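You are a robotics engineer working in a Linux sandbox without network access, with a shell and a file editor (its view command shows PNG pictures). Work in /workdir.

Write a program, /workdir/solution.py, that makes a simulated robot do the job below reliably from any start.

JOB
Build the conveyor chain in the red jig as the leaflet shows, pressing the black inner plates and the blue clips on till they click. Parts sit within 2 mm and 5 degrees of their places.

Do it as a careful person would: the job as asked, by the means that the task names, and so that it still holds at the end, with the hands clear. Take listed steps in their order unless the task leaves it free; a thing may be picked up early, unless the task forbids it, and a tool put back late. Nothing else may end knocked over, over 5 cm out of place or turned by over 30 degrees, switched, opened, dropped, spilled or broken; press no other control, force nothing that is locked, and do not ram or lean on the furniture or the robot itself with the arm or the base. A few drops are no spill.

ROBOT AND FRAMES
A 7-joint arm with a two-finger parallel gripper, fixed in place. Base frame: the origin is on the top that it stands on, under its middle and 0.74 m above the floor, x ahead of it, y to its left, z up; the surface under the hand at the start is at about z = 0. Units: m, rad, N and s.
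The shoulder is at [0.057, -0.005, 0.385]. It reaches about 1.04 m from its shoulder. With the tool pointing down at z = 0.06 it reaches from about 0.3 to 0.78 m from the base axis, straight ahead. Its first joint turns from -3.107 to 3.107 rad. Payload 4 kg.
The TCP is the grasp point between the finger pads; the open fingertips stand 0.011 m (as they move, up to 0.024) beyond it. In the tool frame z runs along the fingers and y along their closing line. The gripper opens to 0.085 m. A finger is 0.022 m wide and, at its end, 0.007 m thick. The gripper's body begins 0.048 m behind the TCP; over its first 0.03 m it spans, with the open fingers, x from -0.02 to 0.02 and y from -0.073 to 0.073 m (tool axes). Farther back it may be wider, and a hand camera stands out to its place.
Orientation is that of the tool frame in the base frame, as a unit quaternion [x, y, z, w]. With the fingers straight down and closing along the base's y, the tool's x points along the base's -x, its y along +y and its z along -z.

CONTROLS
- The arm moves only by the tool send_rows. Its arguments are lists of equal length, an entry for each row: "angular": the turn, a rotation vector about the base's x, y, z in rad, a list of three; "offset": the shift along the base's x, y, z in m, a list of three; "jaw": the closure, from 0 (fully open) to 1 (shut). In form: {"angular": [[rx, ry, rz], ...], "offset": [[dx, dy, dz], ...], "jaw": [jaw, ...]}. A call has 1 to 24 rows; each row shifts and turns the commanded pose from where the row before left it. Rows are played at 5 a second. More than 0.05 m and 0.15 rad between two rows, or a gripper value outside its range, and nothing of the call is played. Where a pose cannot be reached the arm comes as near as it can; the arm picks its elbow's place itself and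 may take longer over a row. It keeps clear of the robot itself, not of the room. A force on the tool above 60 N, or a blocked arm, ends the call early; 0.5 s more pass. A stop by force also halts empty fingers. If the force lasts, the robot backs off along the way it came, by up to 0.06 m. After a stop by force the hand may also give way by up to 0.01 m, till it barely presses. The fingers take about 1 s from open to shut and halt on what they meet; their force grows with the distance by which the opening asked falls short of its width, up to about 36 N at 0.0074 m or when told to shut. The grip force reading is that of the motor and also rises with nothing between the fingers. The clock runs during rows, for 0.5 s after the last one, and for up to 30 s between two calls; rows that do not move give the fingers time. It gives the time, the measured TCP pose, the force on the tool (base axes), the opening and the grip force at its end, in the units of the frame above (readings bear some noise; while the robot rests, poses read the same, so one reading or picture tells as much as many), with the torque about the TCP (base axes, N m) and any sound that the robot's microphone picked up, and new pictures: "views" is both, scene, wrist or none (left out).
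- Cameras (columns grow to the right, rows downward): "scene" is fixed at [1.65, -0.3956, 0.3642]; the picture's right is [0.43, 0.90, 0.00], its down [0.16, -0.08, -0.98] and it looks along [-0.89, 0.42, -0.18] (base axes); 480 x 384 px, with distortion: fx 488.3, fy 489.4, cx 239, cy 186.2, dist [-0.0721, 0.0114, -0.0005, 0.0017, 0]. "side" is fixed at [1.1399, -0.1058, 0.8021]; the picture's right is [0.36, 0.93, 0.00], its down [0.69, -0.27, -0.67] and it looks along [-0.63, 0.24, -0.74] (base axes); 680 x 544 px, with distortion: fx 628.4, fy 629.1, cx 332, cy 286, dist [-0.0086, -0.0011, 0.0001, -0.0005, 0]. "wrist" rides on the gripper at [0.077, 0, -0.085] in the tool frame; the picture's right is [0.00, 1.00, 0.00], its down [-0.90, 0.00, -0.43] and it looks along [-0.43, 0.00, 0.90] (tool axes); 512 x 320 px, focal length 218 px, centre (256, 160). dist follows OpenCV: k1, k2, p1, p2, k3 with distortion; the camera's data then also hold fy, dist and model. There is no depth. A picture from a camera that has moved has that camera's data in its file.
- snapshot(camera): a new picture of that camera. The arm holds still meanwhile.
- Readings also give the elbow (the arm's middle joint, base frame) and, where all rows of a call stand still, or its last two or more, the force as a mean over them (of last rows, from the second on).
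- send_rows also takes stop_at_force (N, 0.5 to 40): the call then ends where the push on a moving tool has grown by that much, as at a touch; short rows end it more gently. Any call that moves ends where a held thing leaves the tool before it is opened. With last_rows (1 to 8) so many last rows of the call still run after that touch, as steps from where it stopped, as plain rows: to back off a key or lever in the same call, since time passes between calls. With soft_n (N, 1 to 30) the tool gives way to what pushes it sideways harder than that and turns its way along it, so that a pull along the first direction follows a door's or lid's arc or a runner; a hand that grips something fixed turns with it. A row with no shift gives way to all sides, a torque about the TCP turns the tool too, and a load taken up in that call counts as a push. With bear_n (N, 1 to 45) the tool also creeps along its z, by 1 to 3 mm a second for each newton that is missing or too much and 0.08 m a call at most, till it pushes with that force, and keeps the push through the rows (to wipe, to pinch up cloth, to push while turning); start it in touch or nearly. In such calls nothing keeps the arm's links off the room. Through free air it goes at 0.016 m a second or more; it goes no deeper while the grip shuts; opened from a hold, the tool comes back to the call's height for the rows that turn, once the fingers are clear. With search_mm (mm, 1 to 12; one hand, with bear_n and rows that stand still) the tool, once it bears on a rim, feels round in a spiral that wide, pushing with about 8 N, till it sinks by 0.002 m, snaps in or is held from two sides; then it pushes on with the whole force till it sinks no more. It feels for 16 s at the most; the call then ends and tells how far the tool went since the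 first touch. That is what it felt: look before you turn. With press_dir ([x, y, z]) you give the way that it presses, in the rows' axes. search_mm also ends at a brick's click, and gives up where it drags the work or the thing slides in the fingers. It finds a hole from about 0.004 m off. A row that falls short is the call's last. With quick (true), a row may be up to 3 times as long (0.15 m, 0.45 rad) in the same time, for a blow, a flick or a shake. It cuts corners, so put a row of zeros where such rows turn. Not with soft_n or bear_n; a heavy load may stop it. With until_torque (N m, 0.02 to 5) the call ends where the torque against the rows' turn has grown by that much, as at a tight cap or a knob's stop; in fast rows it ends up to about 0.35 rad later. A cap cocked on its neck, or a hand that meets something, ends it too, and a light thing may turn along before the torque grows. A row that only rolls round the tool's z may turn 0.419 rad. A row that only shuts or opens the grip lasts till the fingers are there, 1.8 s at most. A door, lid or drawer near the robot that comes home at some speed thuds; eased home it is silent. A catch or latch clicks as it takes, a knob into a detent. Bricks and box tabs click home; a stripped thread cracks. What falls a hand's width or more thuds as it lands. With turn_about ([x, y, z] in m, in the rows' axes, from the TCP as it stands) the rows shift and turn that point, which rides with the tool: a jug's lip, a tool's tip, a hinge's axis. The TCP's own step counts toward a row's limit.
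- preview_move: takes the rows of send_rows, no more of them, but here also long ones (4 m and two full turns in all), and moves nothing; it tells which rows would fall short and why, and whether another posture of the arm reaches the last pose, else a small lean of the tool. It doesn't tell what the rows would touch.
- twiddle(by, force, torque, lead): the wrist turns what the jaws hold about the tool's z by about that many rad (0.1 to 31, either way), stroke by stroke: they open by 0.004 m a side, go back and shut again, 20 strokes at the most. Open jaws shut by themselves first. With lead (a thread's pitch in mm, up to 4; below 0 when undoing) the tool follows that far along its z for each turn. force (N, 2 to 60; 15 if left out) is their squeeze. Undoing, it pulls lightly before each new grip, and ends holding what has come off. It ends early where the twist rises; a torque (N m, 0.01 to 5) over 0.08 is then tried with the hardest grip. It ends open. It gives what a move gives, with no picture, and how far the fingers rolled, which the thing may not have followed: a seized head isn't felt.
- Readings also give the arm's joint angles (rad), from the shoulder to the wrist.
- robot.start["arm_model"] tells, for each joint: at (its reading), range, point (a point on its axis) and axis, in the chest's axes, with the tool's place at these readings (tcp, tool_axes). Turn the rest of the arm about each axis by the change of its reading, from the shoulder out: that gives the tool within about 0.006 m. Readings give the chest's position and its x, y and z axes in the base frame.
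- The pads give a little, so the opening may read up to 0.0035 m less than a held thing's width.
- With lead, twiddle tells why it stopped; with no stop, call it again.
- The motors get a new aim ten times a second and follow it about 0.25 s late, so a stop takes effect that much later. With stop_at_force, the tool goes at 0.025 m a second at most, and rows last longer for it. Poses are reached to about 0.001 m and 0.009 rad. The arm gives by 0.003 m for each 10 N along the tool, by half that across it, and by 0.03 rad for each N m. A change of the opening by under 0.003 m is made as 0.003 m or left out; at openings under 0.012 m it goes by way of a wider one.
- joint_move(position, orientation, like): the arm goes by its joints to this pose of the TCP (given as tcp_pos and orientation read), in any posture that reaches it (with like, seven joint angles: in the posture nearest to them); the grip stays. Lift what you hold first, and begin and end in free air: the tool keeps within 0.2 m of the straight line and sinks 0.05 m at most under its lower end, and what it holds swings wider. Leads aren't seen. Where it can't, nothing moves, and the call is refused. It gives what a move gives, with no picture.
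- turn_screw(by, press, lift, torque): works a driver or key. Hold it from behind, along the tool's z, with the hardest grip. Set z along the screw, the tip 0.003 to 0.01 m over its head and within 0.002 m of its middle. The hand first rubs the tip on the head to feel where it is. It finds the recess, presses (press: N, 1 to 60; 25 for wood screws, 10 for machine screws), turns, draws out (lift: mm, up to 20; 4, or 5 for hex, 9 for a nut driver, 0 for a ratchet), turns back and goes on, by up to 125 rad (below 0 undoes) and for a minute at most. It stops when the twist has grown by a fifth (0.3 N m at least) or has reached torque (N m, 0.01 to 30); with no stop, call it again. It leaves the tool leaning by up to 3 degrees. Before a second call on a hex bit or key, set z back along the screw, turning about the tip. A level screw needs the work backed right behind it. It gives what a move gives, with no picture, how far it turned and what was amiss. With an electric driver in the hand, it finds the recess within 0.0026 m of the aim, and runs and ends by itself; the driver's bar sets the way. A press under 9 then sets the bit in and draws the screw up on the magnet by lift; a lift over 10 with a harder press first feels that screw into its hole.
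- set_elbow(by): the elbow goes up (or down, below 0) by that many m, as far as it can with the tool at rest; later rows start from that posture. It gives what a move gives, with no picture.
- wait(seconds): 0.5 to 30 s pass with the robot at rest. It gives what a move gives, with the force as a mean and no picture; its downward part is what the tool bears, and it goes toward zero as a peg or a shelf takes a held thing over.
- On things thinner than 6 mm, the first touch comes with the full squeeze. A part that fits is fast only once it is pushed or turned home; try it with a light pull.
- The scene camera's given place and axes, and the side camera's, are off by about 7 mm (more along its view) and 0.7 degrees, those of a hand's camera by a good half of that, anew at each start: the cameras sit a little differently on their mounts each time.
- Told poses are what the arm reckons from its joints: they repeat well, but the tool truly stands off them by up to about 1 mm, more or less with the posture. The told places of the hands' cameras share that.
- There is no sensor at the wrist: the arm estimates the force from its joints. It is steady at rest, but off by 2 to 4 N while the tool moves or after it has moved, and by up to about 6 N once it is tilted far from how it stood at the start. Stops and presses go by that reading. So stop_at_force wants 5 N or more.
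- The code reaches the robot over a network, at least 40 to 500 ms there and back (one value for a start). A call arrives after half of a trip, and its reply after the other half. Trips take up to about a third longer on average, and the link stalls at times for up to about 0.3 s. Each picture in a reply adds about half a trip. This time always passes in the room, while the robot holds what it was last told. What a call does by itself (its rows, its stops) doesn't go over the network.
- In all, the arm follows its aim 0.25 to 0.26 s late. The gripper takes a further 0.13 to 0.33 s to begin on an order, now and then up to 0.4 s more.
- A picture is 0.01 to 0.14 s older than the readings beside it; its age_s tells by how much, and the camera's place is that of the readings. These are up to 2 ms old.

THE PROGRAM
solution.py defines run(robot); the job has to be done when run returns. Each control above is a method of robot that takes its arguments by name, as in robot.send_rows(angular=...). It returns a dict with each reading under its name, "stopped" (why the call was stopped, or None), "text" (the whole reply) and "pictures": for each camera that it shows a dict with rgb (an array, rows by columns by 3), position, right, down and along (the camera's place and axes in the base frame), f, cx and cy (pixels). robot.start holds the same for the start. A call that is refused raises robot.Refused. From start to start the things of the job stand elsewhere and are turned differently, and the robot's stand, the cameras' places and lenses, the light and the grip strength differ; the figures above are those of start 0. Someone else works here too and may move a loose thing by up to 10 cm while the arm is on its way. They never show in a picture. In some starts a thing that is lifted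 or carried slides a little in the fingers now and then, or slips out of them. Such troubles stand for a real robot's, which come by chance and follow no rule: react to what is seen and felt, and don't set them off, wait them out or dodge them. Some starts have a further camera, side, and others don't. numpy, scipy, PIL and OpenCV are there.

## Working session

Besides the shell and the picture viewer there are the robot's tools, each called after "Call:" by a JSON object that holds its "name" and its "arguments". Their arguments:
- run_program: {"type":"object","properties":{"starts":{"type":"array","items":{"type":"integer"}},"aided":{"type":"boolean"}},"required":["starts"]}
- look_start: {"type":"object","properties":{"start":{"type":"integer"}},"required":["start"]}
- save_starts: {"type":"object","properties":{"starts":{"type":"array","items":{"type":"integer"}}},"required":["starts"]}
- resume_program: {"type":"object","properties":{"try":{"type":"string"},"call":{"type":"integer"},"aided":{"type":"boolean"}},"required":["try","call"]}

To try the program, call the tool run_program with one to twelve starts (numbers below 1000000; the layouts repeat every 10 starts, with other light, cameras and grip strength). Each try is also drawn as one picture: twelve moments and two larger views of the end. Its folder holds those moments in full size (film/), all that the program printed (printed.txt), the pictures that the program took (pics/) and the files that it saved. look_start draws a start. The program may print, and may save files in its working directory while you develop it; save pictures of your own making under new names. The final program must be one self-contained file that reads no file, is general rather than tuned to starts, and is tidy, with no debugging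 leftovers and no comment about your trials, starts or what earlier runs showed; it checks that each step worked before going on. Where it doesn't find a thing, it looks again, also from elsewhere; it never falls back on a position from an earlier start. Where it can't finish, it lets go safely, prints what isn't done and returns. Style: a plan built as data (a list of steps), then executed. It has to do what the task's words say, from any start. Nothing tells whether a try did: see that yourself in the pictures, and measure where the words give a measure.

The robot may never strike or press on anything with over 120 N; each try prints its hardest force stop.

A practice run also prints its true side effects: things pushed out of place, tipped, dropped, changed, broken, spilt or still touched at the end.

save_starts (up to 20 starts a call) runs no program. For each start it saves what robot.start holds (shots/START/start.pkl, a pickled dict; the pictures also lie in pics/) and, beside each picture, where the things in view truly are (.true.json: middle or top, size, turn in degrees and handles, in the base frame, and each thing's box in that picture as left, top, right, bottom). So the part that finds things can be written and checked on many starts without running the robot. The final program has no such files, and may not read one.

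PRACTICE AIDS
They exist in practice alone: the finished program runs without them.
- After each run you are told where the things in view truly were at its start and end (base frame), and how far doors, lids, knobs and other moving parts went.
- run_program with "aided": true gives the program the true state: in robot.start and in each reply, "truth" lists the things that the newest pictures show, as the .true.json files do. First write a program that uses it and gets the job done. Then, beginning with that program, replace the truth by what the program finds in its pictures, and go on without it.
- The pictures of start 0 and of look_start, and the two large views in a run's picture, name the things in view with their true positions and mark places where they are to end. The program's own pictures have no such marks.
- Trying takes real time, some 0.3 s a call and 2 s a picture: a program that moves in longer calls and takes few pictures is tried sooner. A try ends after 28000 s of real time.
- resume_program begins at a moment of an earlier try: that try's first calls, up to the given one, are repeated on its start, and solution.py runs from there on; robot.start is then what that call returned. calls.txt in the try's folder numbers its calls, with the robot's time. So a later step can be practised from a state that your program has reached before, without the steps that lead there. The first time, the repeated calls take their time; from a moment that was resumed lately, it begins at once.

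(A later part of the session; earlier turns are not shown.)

```bash
cd /workdir; ls; wc -l src/*; cat build.sh
```

```text
__pycache__
build.sh
core.py
dev.py
devlog.py
dims.py
dims2.py
geo.py
mont.py
pics
runs
shots
solution.py
src
start0
tail_dev.py
tail_drop.py
tail_exp.py
tail_flip.py
tail_flip2.py
tail_juggle.py
tail_resume.py
tail_survey.py
tmp
xlib.py
  125 src/a_geometry.py
  233 src/b_arm.py
  234 src/c_vision.py
  403 src/d_things.py
  279 src/e_bench.py
  479 src/f_builder.py
 1753 total
#!/bin/sh
# dev: build core.py from src/*.py, and solution.py = core + optional tail
cd /workdir; cat src/[a-z]_*.py > core.py; cat core.py $1 > solution.py
```

```bash
cd /workdir; cat src/a_geometry.py src/b_arm.py
```

```text
"""Builds the conveyor chain in the red jig.

The wrist camera surveys the bench and is calibrated on the empty jig. The plan is a list of
steps, one for each part and each press. A part is found, gripped, measured in the fingers
against the jig, let down by touch and checked in a picture; a press has to be heard to snap.

Poses are 4 x 4 matrices in the base frame; lengths are in m, angles in rad, forces in N.
"""
from collections import namedtuple
from contextlib import suppress
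from dataclasses import dataclass
from itertools import product

import cv2
import numpy as np
from scipy.spatial.transform import Rotation

inv = np.linalg.inv


class Failure(Exception):
    """An action did not have the effect that it should have."""


# ---------------------------------------------------------------------------- frames

def shift(x=0.0, y=0.0, z=0.0):
    x, y, z = np.broadcast_arrays(x, y, z)
    pose = np.tile(np.eye(4), x.shape + (1, 1))
    pose[..., :3, 3] = np.stack([x, y, z], -1)
    return pose


def turn(axis, angle):
    i, j = {"x": (1, 2), "y": (2, 0), "z": (0, 1)}[axis]
    pose = np.tile(np.eye(4), np.shape(angle) + (1, 1))
    pose[..., i, i] = pose[..., j, j] = np.cos(angle)
    pose[..., j, i] = np.sin(angle)
    pose[..., i, j] = -np.sin(angle)
    return pose


def flat(x, y, yaw, z=0.0):
    """The pose of something that lies level."""
    return shift(x, y, z) @ turn("z", yaw)


def hand(yaw, pitch):
    """Fingers down, the camera on the side that yaw points to; pitch swings the fingers that way."""
    return turn("z", yaw) @ turn("x", np.pi) @ turn("y", pitch)


def nudge(step):
    """The pose made of three shifts and a rotation vector."""
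    pose = shift(*step[:3])
    pose[:3, :3] = Rotation.from_rotvec(step[3:6]).as_matrix()
    return pose


def offset(pose):
    """The inverse of nudge."""
    return np.r_[pose[:3, 3], Rotation.from_matrix(pose[:3, :3]).as_rotvec()]


def carry(pose, points):
    """Points given in the frame of a pose (or of each of many), in the frame around it."""
    return points @ np.swapaxes(pose[..., :3, :3], -1, -2) + pose[..., None, :3, 3]


def place_of(pose):
    return pose[..., :3, 3]


def yaw_of(pose):
    return np.arctan2(-pose[..., 0, 1], pose[..., 1, 1])


def apart(a, b):
    """The level distance between two poses."""
    return np.linalg.norm(a[..., :2, 3] - b[..., :2, 3], axis=-1)


def wrap(angle, period=2 * np.pi):
    return (angle + period / 2) % period - period / 2


def ramp(value, zero, one):
    return np.clip((value - zero) / (one - zero), 0.0, 1.0)


def grid(*axes):
    """All combinations of the values on the axes, as one flat array for each axis."""
    return [a.ravel() for a in np.meshgrid(*axes, indexing="ij")]


class Box:
    """An obstacle, given by its extent along the axes of a pose."""

    def __init__(self, x, y, z, pose=np.eye(4)):
        low, high = np.array([x, y, z], float).T
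        self.half = (high - low) / 2
        middle = pose @ shift(*(high + low) / 2)
        self.into = inv(middle)
        self.top = middle[2, 3] + np.abs(middle[2, :3]) @ self.half

    def distance(self, points):
        beyond = np.abs(points @ self.into[:3, :3].T + self.into[:3, 3]) - self.half
        return np.linalg.norm(np.maximum(beyond, 0), axis=-1)

    def hides(self, eye, points):
        """Whether the lines from the eye to the points run through the box."""
        start = self.into[:3, :3] @ eye + self.into[:3, 3]
        along = (points - eye) @ self.into[:3, :3].T + 1e-12
        a, b = (-self.half - start) / along, (self.half - start) / along
        return np.maximum(np.minimum(a, b).max(-1), 0) < np.minimum(np.maximum(a, b).min(-1), 1)


def distance(points, boxes):
    """How far each point lies from the nearest box."""
    return np.min([box.distance(points) for box in boxes], axis=0)


TABLE = Box((-2, 2), (-2, 2), (-1, 0))


# ---------------------------------------------------------------------------- the robot

SHOULDER = np.array([0.06, 0.0, 0.385])
UPPER_ARM, FOREARM, WRIST_TO_TCP = 0.4208, 0.3143, 0.3095
JOINT_LOW = np.array([-3.05, -2.19, -3.05, 0.04, -3.05, -2.04, -3.05])
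JOINT_HIGH = np.array([1.8, 2.19, 3.05, 2.53, 3.05, 2.04, 3.05])    # the post bounds the first
OPEN = 0.0852
GIVE = 0.0005                                               # how far the arm yields for each newton
LENS = np.array([0.077, 0.0, -0.0855])                      # the camera in the tool frame
GAZE = np.array([-0.3, 0.0, 0.954])                         # its line of sight past the fingers
STAND = [
    Box((-0.085, 0.123), (-0.133, 0.213), (0.07, 0.10)),    # the shelf that bears the arm
    Box((-0.10, 0.10), (-0.10, 0.10), (0.0, 0.07)),         # its foot
    Box((0.01, 0.11), (-0.05, 0.05), (0.10, 0.44)),         # the arm's first link
    Box((-0.09, -0.015), (0.135, 0.205), (0.10, 1.2)),      # the post on the shelf
]


def fingertip(gap):
    """How far the fingertips stand beyond the TCP at an opening."""
    return np.sqrt(0.05715 ** 2 - (gap / 2 - 0.0057) ** 2) - 0.033


def hand_balls(gap):
    """The fingers and the rest of the hand, each as balls (x, y, z, radius) in the tool frame."""
    tip, half = fingertip(gap), gap / 2
    fingers, body = [], []
    for side, edge in product((-1, 1), (-1, 0, 1)):
        fingers += [(edge * (0.011 - r), side * (half + r), tip - back, r)
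                    for back, r in ((0.004, 0.004), (0.012, 0.006), (0.021, 0.0075), (0.033, 0.009))]
    for side in (-1, 1):
        body += [(0, side * (half + 0.012), tip - 0.054, 0.019),
                 (0, side * (0.044 + 0.094 * gap), -0.07, 0.022), (0, side * 0.02, -0.07, 0.022),
                 (0.078, side * 0.014, -0.095, 0.022), (0.06, side * 0.022, -0.15, 0.028),
                 (-0.036, side * 0.012, -0.09, 0.024), (-0.036, side * 0.012, -0.115, 0.024)]
    body += [(0.045, 0, -0.10, 0.022)] + [(0, 0, -z, 0.048) for z in np.arange(0.12, 0.33, 0.04)]
    return np.array(fingers), np.array(body)


def clearance(poses, balls, boxes):
    """For each pose of the tool, the least distance between the balls and the boxes."""
    return (distance(carry(poses, balls[:, :3]), boxes) - balls[:, 3]).min(-1)


def strain(joints):
    """Grows as the joints come near their limits, and is endless beyond them."""
    room = np.minimum(joints - JOINT_LOW, JOINT_HIGH - joints)
    wanted = np.array([0.3, 0.3, 0.3, 0.35, 1.2, 0.4, 1.2])
    cost = (np.maximum(1 - room / wanted, 0) ** 2).sum(-1) * 4
    return np.where((room > 0.07).all(-1), cost, np.inf)


def postures(poses):
    """For each pose of the tool, the easiest joint angles and their cost (endless out of reach)."""
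    swivel, flip = grid(np.linspace(-0.6, 0.6, 7), (1.0, -1.0))
    poses = poses[..., None, :, :]
    reach = place_of(poses) - WRIST_TO_TCP * poses[..., :3, 2] - SHOULDER
    span = np.linalg.norm(reach, axis=-1, keepdims=True)
    out = reach / span
    up = np.array([0, 0, 1.0]) - out * out[..., 2:]
    up /= np.linalg.norm(up, axis=-1, keepdims=True)
    ahead = np.clip((span ** 2 + UPPER_ARM ** 2 - FOREARM ** 2) / (2 * span), -UPPER_ARM, UPPER_ARM)
    aside = np.cos(swivel)[:, None] * up + np.sin(swivel)[:, None] * np.cross(up, out)
    elbow = ahead * out + np.sqrt(UPPER_ARM ** 2 - ahead ** 2) * aside
    q1 = np.arctan2(elbow[..., 1], elbow[..., 0])
    q2 = np.arccos(np.clip(elbow[..., 2] / UPPER_ARM, -1, 1))
    frame = turn("z", q1) @ turn("y", q2)
    forearm = np.einsum("...ji,...j->...i", frame[..., :3, :3], reach - elbow)
    q3 = -np.arctan2(forearm[..., 1], forearm[..., 0])
    q4 = np.arctan2(np.hypot(forearm[..., 0], forearm[..., 1]), forearm[..., 2])
    frame = frame @ turn("z", -q3) @ turn("y", q4)
    wrist = np.swapaxes(frame, -1, -2) @ poses @ turn("z", np.pi)
    q5 = -np.arctan2(flip * wrist[..., 1, 2], flip * wrist[..., 0, 2])
    q6 = flip * np.arccos(np.clip(wrist[..., 2, 2], -1, 1))
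    q7 = -np.arctan2(flip * wrist[..., 2, 1], -flip * wrist[..., 2, 0])
    joints = np.stack([q1, q2, q3, q4, q5, q6, q7], -1)
    cost = strain(joints) + swivel ** 2 + 0.1 * q5 ** 2 + 0.05 * q7 ** 2
    best = cost.argmin(-1)[..., None]
    return np.take_along_axis(joints, best[..., None], -2)[..., 0, :], cost.min(-1)


def tool_at(joints):
    """The pose of the tool at some joint angles."""
    q = np.moveaxis(joints, -1, 0)
    elbow = shift(*SHOULDER) @ turn("z", q[0]) @ turn("y", q[1]) @ shift(z=UPPER_ARM)
    wrist = elbow @ turn("z", -q[2]) @ turn("y", q[3]) @ shift(z=FOREARM)
    return wrist @ turn("z", -q[4]) @ turn("y", q[5]) @ turn("z", np.pi - q[6]) @ shift(z=WRIST_TO_TCP)


def bearing(poses):
    """The direction in which poses lie from the shoulder."""
    return np.arctan2(poses[..., 1, 3] - SHOULDER[1], poses[..., 0, 3] - SHOULDER[0])


def heading(poses):
    """The yaw of the hand, within half a turn of its bearing so that the wrist never winds up."""
    return bearing(poses) + wrap(yaw_of(poses @ turn("x", np.pi)) - bearing(poses))


def line(start, end, step=0.03):
    """Poses along a straight move, a row apart."""
    first, last = heading(start), heading(end)
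    if abs(wrap(last - first)) < 0.3:
        last = first + wrap(last - first)
    leans = turn("z", -first) @ start, turn("z", -last) @ end
    tilt = Rotation.from_matrix(leans[1][:3, :3] @ leans[0][:3, :3].T).as_rotvec()
    way = place_of(end) - place_of(start)
    count = max(1, np.linalg.norm(way) / step, np.hypot(last - first, np.linalg.norm(tilt)) / 0.12)
    share = np.linspace(0, 1, int(np.ceil(count)) + 1)[1:]
    poses = turn("z", first + share * (last - first))
    poses[:, :3, :3] @= Rotation.from_rotvec(share[:, None] * tilt).as_matrix() @ leans[0][:3, :3]
    poses[:, :3, 3] = place_of(start) + share[:, None] * way
    return poses


def lines(corners):
    return np.concatenate([line(a, b) for a, b in zip(corners, corners[1:])])


class Arm:
    """Sends poses to the robot as rows, and keeps track of the pose that it has been told."""

    def __init__(self, robot):
        self.robot = robot
        self.reply = robot.start
        self.aim = self.pose
        self.opening = OPEN
        self.snaps = 0

    @property
    def pose(self):
        pose = shift(*self.reply["tcp_pos"])
        pose[:3, :3] = Rotation.from_quat(self.reply["orientation"]).as_matrix()
        return pose

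    @property
    def gap(self):
        return self.reply["finger_gap"]

    @property
    def push(self):
        """How hard the tool bears down."""
        return self.reply["ft_force"][2]

    @property
    def joints(self):
        return np.array(self.reply["joint angles"])

    def rows(self, poses):
        before = np.concatenate([self.aim[None], poses[:-1]])
        turns = Rotation.from_matrix(poses[:, :3, :3] @ np.swapaxes(before[:, :3, :3], 1, 2))
        return dict(angular=turns.as_rotvec().round(6).tolist(),
                    offset=(place_of(poses) - place_of(before)).round(6).tolist(),
                    jaw=[float(ramp(self.opening, OPEN, 0.0002))] * len(poses))

    def send(self, poses, **options):
        try:
            self.reply = self.robot.send_rows(**self.rows(poses), **options)
        except self.robot.Refused as refusal:
            raise Failure(f"a move was refused: {refusal}") from refusal
        self.aim = self.pose if self.reply["stopped"] else poses[-1]
        self.snaps += "snap" in str(self.reply.get("heard"))

    def follow(self, poses, rest=1):
        """Moves through free air. Anything that ends the move early is a failure."""
        poses = np.concatenate([poses] + [poses[-1:]] * rest)
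        for first in range(0, len(poses), 24):
            self.send(poses[first:first + 24])
            miss = offset(inv(self.aim) @ self.pose)
            if self.reply["stopped"] or np.abs(miss[:3]).max() > 0.008 or np.abs(miss[3:]).max() > 0.05:
                self.aim = self.pose
                raise Failure(self.reply["stopped"] or "the arm fell short of its aim")
        scatter = np.array([0.0005] * 3 + [0.003] * 3)      # what goes beyond this is drift of the aim
        self.aim = self.aim @ nudge(miss - np.clip(miss / 2, -scatter, scatter))

    def move(self, pose, rest=1):
        self.follow(line(self.aim, pose), rest)

    def picture(self):
        """Comes to rest, and gives a picture of the wrist camera that goes with the readings."""
        self.send(self.aim[None], views="wrist")
        return self.reply["pictures"]["wrist"]

    def feel(self, pose, force):
        """Moves straight toward a pose until the tool touches something. Tells whether it did."""
        start, way = self.aim, place_of(pose) - place_of(self.aim)
        length = np.linalg.norm(way)
        self.send(line(start, pose, max(0.003, length / 23)), stop_at_force=force)
        if self.reply["stopped"]:
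            self.aim = shift(*way * (way @ (place_of(self.pose) - place_of(start))) / length ** 2) @ start
        elif np.linalg.norm(place_of(self.pose) - place_of(pose)) > 0.01:
            self.aim = self.pose
            raise Failure("the arm fell short of its aim")
        return bool(self.reply["stopped"])

    def bear(self, poses, force, **options):
        """Follows some poses while bearing down with a force."""
        self.send(poses, bear_n=force, press_dir=[0, 0, -1], **options)
        if not self.reply["stopped"]:
            self.aim = shift(z=-force * GIVE) @ self.pose

    def set_fingers(self, opening, back=0.0):
        """Opens or closes the fingers, and meanwhile draws the tool back by some way."""
        self.opening = min(opening, OPEN)
        self.send(np.array([self.aim @ shift(z=-back)] * 3))

    def swing(self, pose, joints=None):
        """Goes to a pose by the joints: to the given ones, or else to the easiest. Tells whether it could."""
        try:
            self.reply = self.robot.joint_move(
                position=place_of(pose).tolist(),
                orientation=Rotation.from_matrix(pose[:3, :3]).as_quat().tolist(),
                like=(postures(pose)[0] if joints is None else joints).tolist())
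        except self.robot.Refused:
            return False
        self.aim = self.pose if self.reply["stopped"] else pose
        return not self.reply["stopped"]

    def ease(self, tolerance):
        """Brings a drifted elbow back to its easiest place, in steps so small that the tool stays put."""
        now, easiest = self.joints, postures(self.aim)[0]
        if abs(easiest[2] - now[2]) > tolerance and easiest[5] * now[5] > 0.02:
            for joints in np.linspace(now, easiest, int(np.abs(easiest - now).max() / 0.3) + 2)[1:]:
                self.swing(self.aim, joints)

    def travel(self, path):
        """Follows a long path. Near the post, the elbow is kept from drifting toward it."""
        near_post = postures(path)[0][:, 0].max() > 1.2
        for piece in np.array_split(path, len(path) // 6 + 1 if near_post else 1):
            self.ease(0.2 if near_post else 0.6)
            self.follow(piece, rest=2)
```

```bash
cd /workdir; cat src/c_vision.py
```

```text
# ---------------------------------------------------------------------------- pictures

ALWAYS, FACING, AVERTED = 0, 1, -1


def camera_pose(picture):
    axes = np.stack([picture["right"], picture["down"], picture["along"]], 1)
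    pose = shift(*picture["position"])
    pose[:3, :3] = Rotation.from_matrix(axes).as_matrix()
    return pose


def sample(image, pixels):
    """The values of an image at sub-pixel places; zero outside of it."""
    places = np.clip(pixels, -5, 5000).reshape(-1, 2).astype(np.float32)
    padded = np.resize(places, (len(places) // 1024 + 1, 1024, 2))
    values = cv2.remap(image, padded, None, cv2.INTER_LINEAR).reshape((-1,) + image.shape[2:])
    return values[:len(places)].reshape(pixels.shape[:-1] + image.shape[2:])


class View:
    """A picture of the wrist camera, with its colours judged against the green of the table."""

    def __init__(self, picture, tool, gap, green=None):
        self.told = self.pose = camera_pose(picture)
        self.tool, self.gap = tool, gap
        self.focal = picture["f"]
        self.centre = np.array([picture["cx"], picture["cy"]]) - 0.5
        smooth = cv2.GaussianBlur(picture["rgb"].astype(np.float32), (0, 0), 0.6)
        logs = np.log(smooth + 6)
        tones = np.dstack([logs.mean(2), logs[..., 0] - logs[..., 1], logs[..., 2] - logs[..., 1]])
        lit = tones[tones[..., 0] > 3.7]
        if green is None:
            green = np.median(lit[lit[:, 1] < np.percentile(lit[:, 1], 20)], axis=0)
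        table = lit[(np.abs(lit - green)[:, 1:] < 0.07).all(1)]
        self.green = np.median(table, axis=0) if len(table) > 5000 else green
        self.image = picture["rgb"].astype(np.float32) / np.exp(self.green[0])
        self.colours = self.classify(*self.evened(tones - self.green), ramp(smooth[..., 1], 225, 245))
        self.clear = np.ones(tones.shape[:2], np.float32)

    @staticmethod
    def evened(tones):
        """Light, red and blue against those of the table nearby, which may lie in sun or shade."""
        light, red, blue = np.moveaxis(tones, 2, 0)
        table = ramp(np.hypot(red + blue, 0.55 * (red - blue)), 0.2, 0.12)
        weight = cv2.GaussianBlur(table, (0, 0), 12)
        return [tone - cv2.GaussianBlur(table * tone, (0, 0), 12) / (weight + doubt)
                for tone, doubt in ((light, 0.01), (red, 0.08), (blue, 0.08))]

    @staticmethod
    def classify(light, red, blue, glare):
        table = ramp(np.hypot(red, blue), 0.16, 0.09)
        grey = (1 - table) * ramp(red, 0.48, 0.38) * ramp(blue, -0.16, -0.08) * ramp(blue, 0.5, 0.35)
        warm = ramp(blue, -0.1, -0.2)
        yellow = warm * ramp(red + blue, 0.11, 0.04)
        wood = (warm - yellow) * ramp(red, 0.75, 0.62)
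        black = grey * ramp(light, 0.3, 0.15)
        dark = np.maximum(black, ramp(light, -0.55, -0.8))      # upright black faces take on the table's tint
        return dict(table=table, other=1 - table, ground=np.maximum(table, wood), wood=wood, grey=grey,
                    black=black, dark=dark, white=grey * ramp(light, 0.05, 0.3),
                    dim=ramp(light, 0.4, 0.1), yellow=np.maximum(yellow, glare), blue=ramp(blue, 0.3, 0.45),
                    red=ramp(red + np.minimum(blue, 0), 0.33, 0.55))

    @property
    def eye(self):
        return place_of(self.pose)

    def pixels(self, points):
        """Where points of the camera's own frame show."""
        return self.centre + self.focal * points[..., :2] / np.maximum(points[..., 2:], 1e-3)

    def rays(self, pixels):
        return np.c_[(pixels - self.centre) / self.focal, np.ones(len(pixels))] @ self.pose[:3, :3].T

    def on_level(self, pixels, z):
        """The points at a height that show at these pixels."""
        rays = self.rays(pixels)
        return self.eye + rays * (self.eye[2] - z) / np.maximum(-rays[:, 2:], 1e-3)

    def screen(self, boxes, margin=0.004):
        """Marks what the boxes and the hand itself hide."""
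        tip, boxes = fingertip(self.gap) + margin, list(boxes)
        boxes.append(Box((-0.02, 0.018), (-0.08, 0.08), (-0.07, -0.05), self.tool))
        for side in (self.tool, self.tool @ turn("z", np.pi)):
            inner, wide = self.gap / 2 - margin, 0.011 + margin
            boxes.append(Box((-wide, wide), (inner, inner + 0.014 + 2 * margin), (-0.05, tip), side))
            boxes.append(Box((-0.02, 0.02), (inner + 0.008, 0.08), (-0.05, tip - 0.044), side))
        height, width = self.clear.shape
        rows, columns = grid(np.arange(0.5, height, 2), np.arange(0.5, width, 2))
        ends = self.on_level(np.c_[columns, rows], 0.0)
        hidden = np.any([box.hides(self.eye, ends) for box in boxes], axis=0)
        self.clear = cv2.resize(np.float32(~hidden).reshape(height // 2, -1), (width, height))

    def sees(self, points):
        return sample(self.clear, self.pixels(carry(inv(self.pose), points))) > 0.99


def match(views, pattern, poses):
    """How well a pattern of (colour, points) is met at each pose, and how much of it is in sight."""
    score, sight = 1.0, 1.0
    for colour, points in pattern:
        found, seen = 0.0, 0.0
        for view in views:
            pixels = view.pixels(carry(np.float32(inv(view.pose) @ poses), np.float32(points)))
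            clear = sample(view.clear, pixels)
            found = found + (sample(view.colours[colour], pixels) * clear).mean(-1)
            seen = seen + clear.mean(-1)
        score, sight = score * found / (seen + 0.02), np.minimum(sight, seen)
    return score, sight


def best_match(views, pattern, poses, step, rounds=3):
    """The best of some level poses, improved in ever finer steps (m, rad), and its score."""
    if not len(poses):
        return None, 0.0
    for scale in 0.5 ** np.arange(rounds + 1):
        score, sight = match(views, pattern, poses)
        score = score * ramp(sight, 0.3, 0.7)
        best = poses[score.argmax()]
        around = (-1, -0.5, 0, 0.5, 1)
        x, y, yaw = grid(around, around, around)
        poses = best @ flat(x * step[0] * scale, y * step[0] * scale, yaw * step[1] * scale)
    return best, score.max()


def likeness(views, skin, hull, poses):
    """How well a body explains the pictures at each pose, whichever way up that has it.

    skin has, for each colour, rows of a point and its normal (zero: shows from all sides). Just
    outside of the hull's points, the first colour is expected to end.
    """
    found, seen, around = 0.0, 0.0, 0.0
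    directions = circle(1.0, count=16)[:, :2]
    for view in views:
        frames = np.float32(inv(view.pose) @ poses)
        depth = np.linalg.norm(place_of(frames), axis=1, keepdims=True)
        to_eye = -np.einsum("nij,ni->nj", frames[:, :3, :3], place_of(frames)) / depth
        for colour, rows in skin:
            pixels = view.pixels(carry(frames, np.float32(rows[:, :3])))
            facing = np.where(rows[:, 3:].any(1), ramp(to_eye @ rows[:, 3:].T, 0.1, 0.6), 1.0)
            weight = facing * sample(view.clear, pixels)
            found = found + (weight * sample(view.colours[colour], pixels)).sum(1)
            seen = seen + (0.9 * weight + 0.1 * facing).sum(1)
        pixels = view.pixels(carry(frames, np.float32(hull)))
        pixels = np.take_along_axis(pixels, (pixels @ directions.T).argmax(1)[..., None], 1)
        pixels = pixels + directions * 0.0015 * view.focal / depth[..., None]
        around = around + sample(view.colours[skin[0][0]] * view.clear, pixels).mean(1) / len(views)
    return (found / seen) ** 2 * (1 - around)


def distinct(poses, scores, count):
    """The best poses that differ in their places or in their upward axes."""
    poses = poses[np.argsort(-scores)]
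    marks = np.c_[place_of(poses) / 0.015, poses[:, :3, 2]].round() + 0.0
    return poses[np.sort(np.unique(marks, axis=0, return_index=True)[1])[:count]]


def climb(merit, poses, spread, rounds=10):
    """Improves each of some poses by ever smaller random steps."""
    random = np.random.default_rng(0)
    for scale in np.geomspace(1, 0.15, rounds):
        steps = random.normal(size=(30, 6)) * spread * scale
        tries = poses[:, None] @ np.array([np.eye(4)] + [nudge(step) for step in steps])
        scores = merit(tries.reshape(-1, 4, 4)).reshape(len(poses), -1)
        poses = tries[np.arange(len(poses)), scores.argmax(1)]
    return poses


def spots(view, colour, z, spacing):
    """Poses on the table, about a spacing apart, over which a picture has a colour at a height."""
    rows, columns = np.nonzero(view.colours[colour] * view.clear > 0.5)
    points = view.on_level(np.c_[columns, rows], z)
    points = points[np.linalg.norm(points - view.eye, axis=1) < 2.2 * view.eye[2]]
    cells = np.unique(np.round(points[:, 0] / spacing) + 1j * np.round(points[:, 1] / spacing))
    return shift(cells.real * spacing, cells.imag * spacing)


def edge_offsets(image, pixels, normals, window):
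    """How far along its normal the nearest clear edge lies from each pixel, and its strength."""
    steps = np.arange(-2 * window - 1, 2 * window + 1.1, 0.5)
    across = pixels[:, None] + steps[:, None] * normals[:, None]
    along = normals[:, None, ::-1] * (1, -1)
    profile = np.atleast_3d(np.mean([sample(image, across + k * along) for k in (-0.8, 0, 0.8)], axis=0))
    slope = np.linalg.norm(profile[:, 3:] + profile[:, 2:-1] - profile[:, 1:-2] - profile[:, :-3], axis=2) / 2
    steps = steps[2:-3] + 0.25
    left, middle, right = slope[:, :-2], slope[:, 1:-1], slope[:, 2:]
    merit = ((middle >= left) & (middle > right)) * np.sqrt(middle) * np.exp(-0.5 * (steps / window) ** 2)
    at = np.arange(len(pixels)), merit.argmax(1)
    between = 0.25 * (left[at] - right[at]) / np.minimum(left[at] - 2 * middle[at] + right[at], -1e-6)
    return steps[at[1]] + np.clip(between, -0.5, 0.5), middle[at] * (merit[at] > 0)


def edge_misses(view, edges, poses, window, colour):
    """For each point of a model that shows at poses[0]: how far it lies from an edge of the picture,
    how far the other poses take it that way, and how clear that edge is."""
    frames, normals = inv(view.pose) @ poses, np.c_[edges[:, 3:5], np.zeros(len(edges))]
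    to_eye = place_of(inv(frames[0])) - edges[:, :3]
    pixels = view.pixels(carry(frames, edges[:, :3]))
    ahead = view.pixels(carry(frames[0], edges[:, :3] + 1e-4 * np.cross((0, 0, 1), normals)))
    shown = ((to_eye * normals).sum(1) * to_eye[:, 2] * edges[:, 5] >= 0) & (sample(view.clear, pixels[0]) > 0.99)
    pixels, across = pixels[:, shown], (ahead - pixels[0])[shown, ::-1] * (1, -1)
    across /= np.linalg.norm(across, axis=1, keepdims=True) + 1e-12
    miss, strength = edge_offsets(view.image if colour is None else view.colours[colour], pixels[0], across, window)
    return miss, ((pixels[1:] - pixels[0]) * across).sum(2).T, ramp(strength, 0.03, 0.15)


def fit_model(views, edges, model, state, windows, colour=None):
    """Fits a thing's edges to some pictures, or to the patches of one colour in them.

    edges has a row (x, y, z, normal x, normal y, when it shows) for each point of a rim. The model
    gives the thing's pose for each view from a state, whose entries are expected within 1 of zero.
    Returns the fitted state and the share of the points that lie on an edge.
    """
    for window in windows:
        poses = np.array([model(state + 0.01 * step) for step in np.eye(len(state) + 1, len(state), -1)])
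        misses = [edge_misses(view, edges, poses[:, i], window, colour) for i, view in enumerate(views)]
        miss, moves, trust = map(np.concatenate, zip(*misses))
        if len(miss) < 8:
            return 0 * state, 0.0
        slopes, change = moves / 0.01, 0 * state
        for slack in (2.0, 1.0, 0.6, 0.4, 0.4):
            weight = trust / (1 + ((slopes @ change - miss) / (slack * window)) ** 2) / (0.8 * window) ** 2
            change = np.linalg.solve(slopes.T @ (weight[:, None] * slopes) + np.eye(len(state)),
                                     slopes.T @ (weight * miss) - state)
        state = state + change
    on_edge = (np.abs(slopes @ change - miss) < 0.8) * trust
    return state, on_edge.sum() / (len(on_edge) + 5 * len(views))


def fit_edges(views, edges, pose, spread, windows=(3, 2, 1.5, 1, 1)):
    """Fits a pose that is expected to be right within a spread (three shifts, three turns).
    Returns it and the share of the points that lie on an edge."""
    state, share = fit_model(views, edges, lambda x: [pose @ nudge(x * spread)] * len(views), np.zeros(6), windows)
    return pose @ nudge(state * spread), share
```

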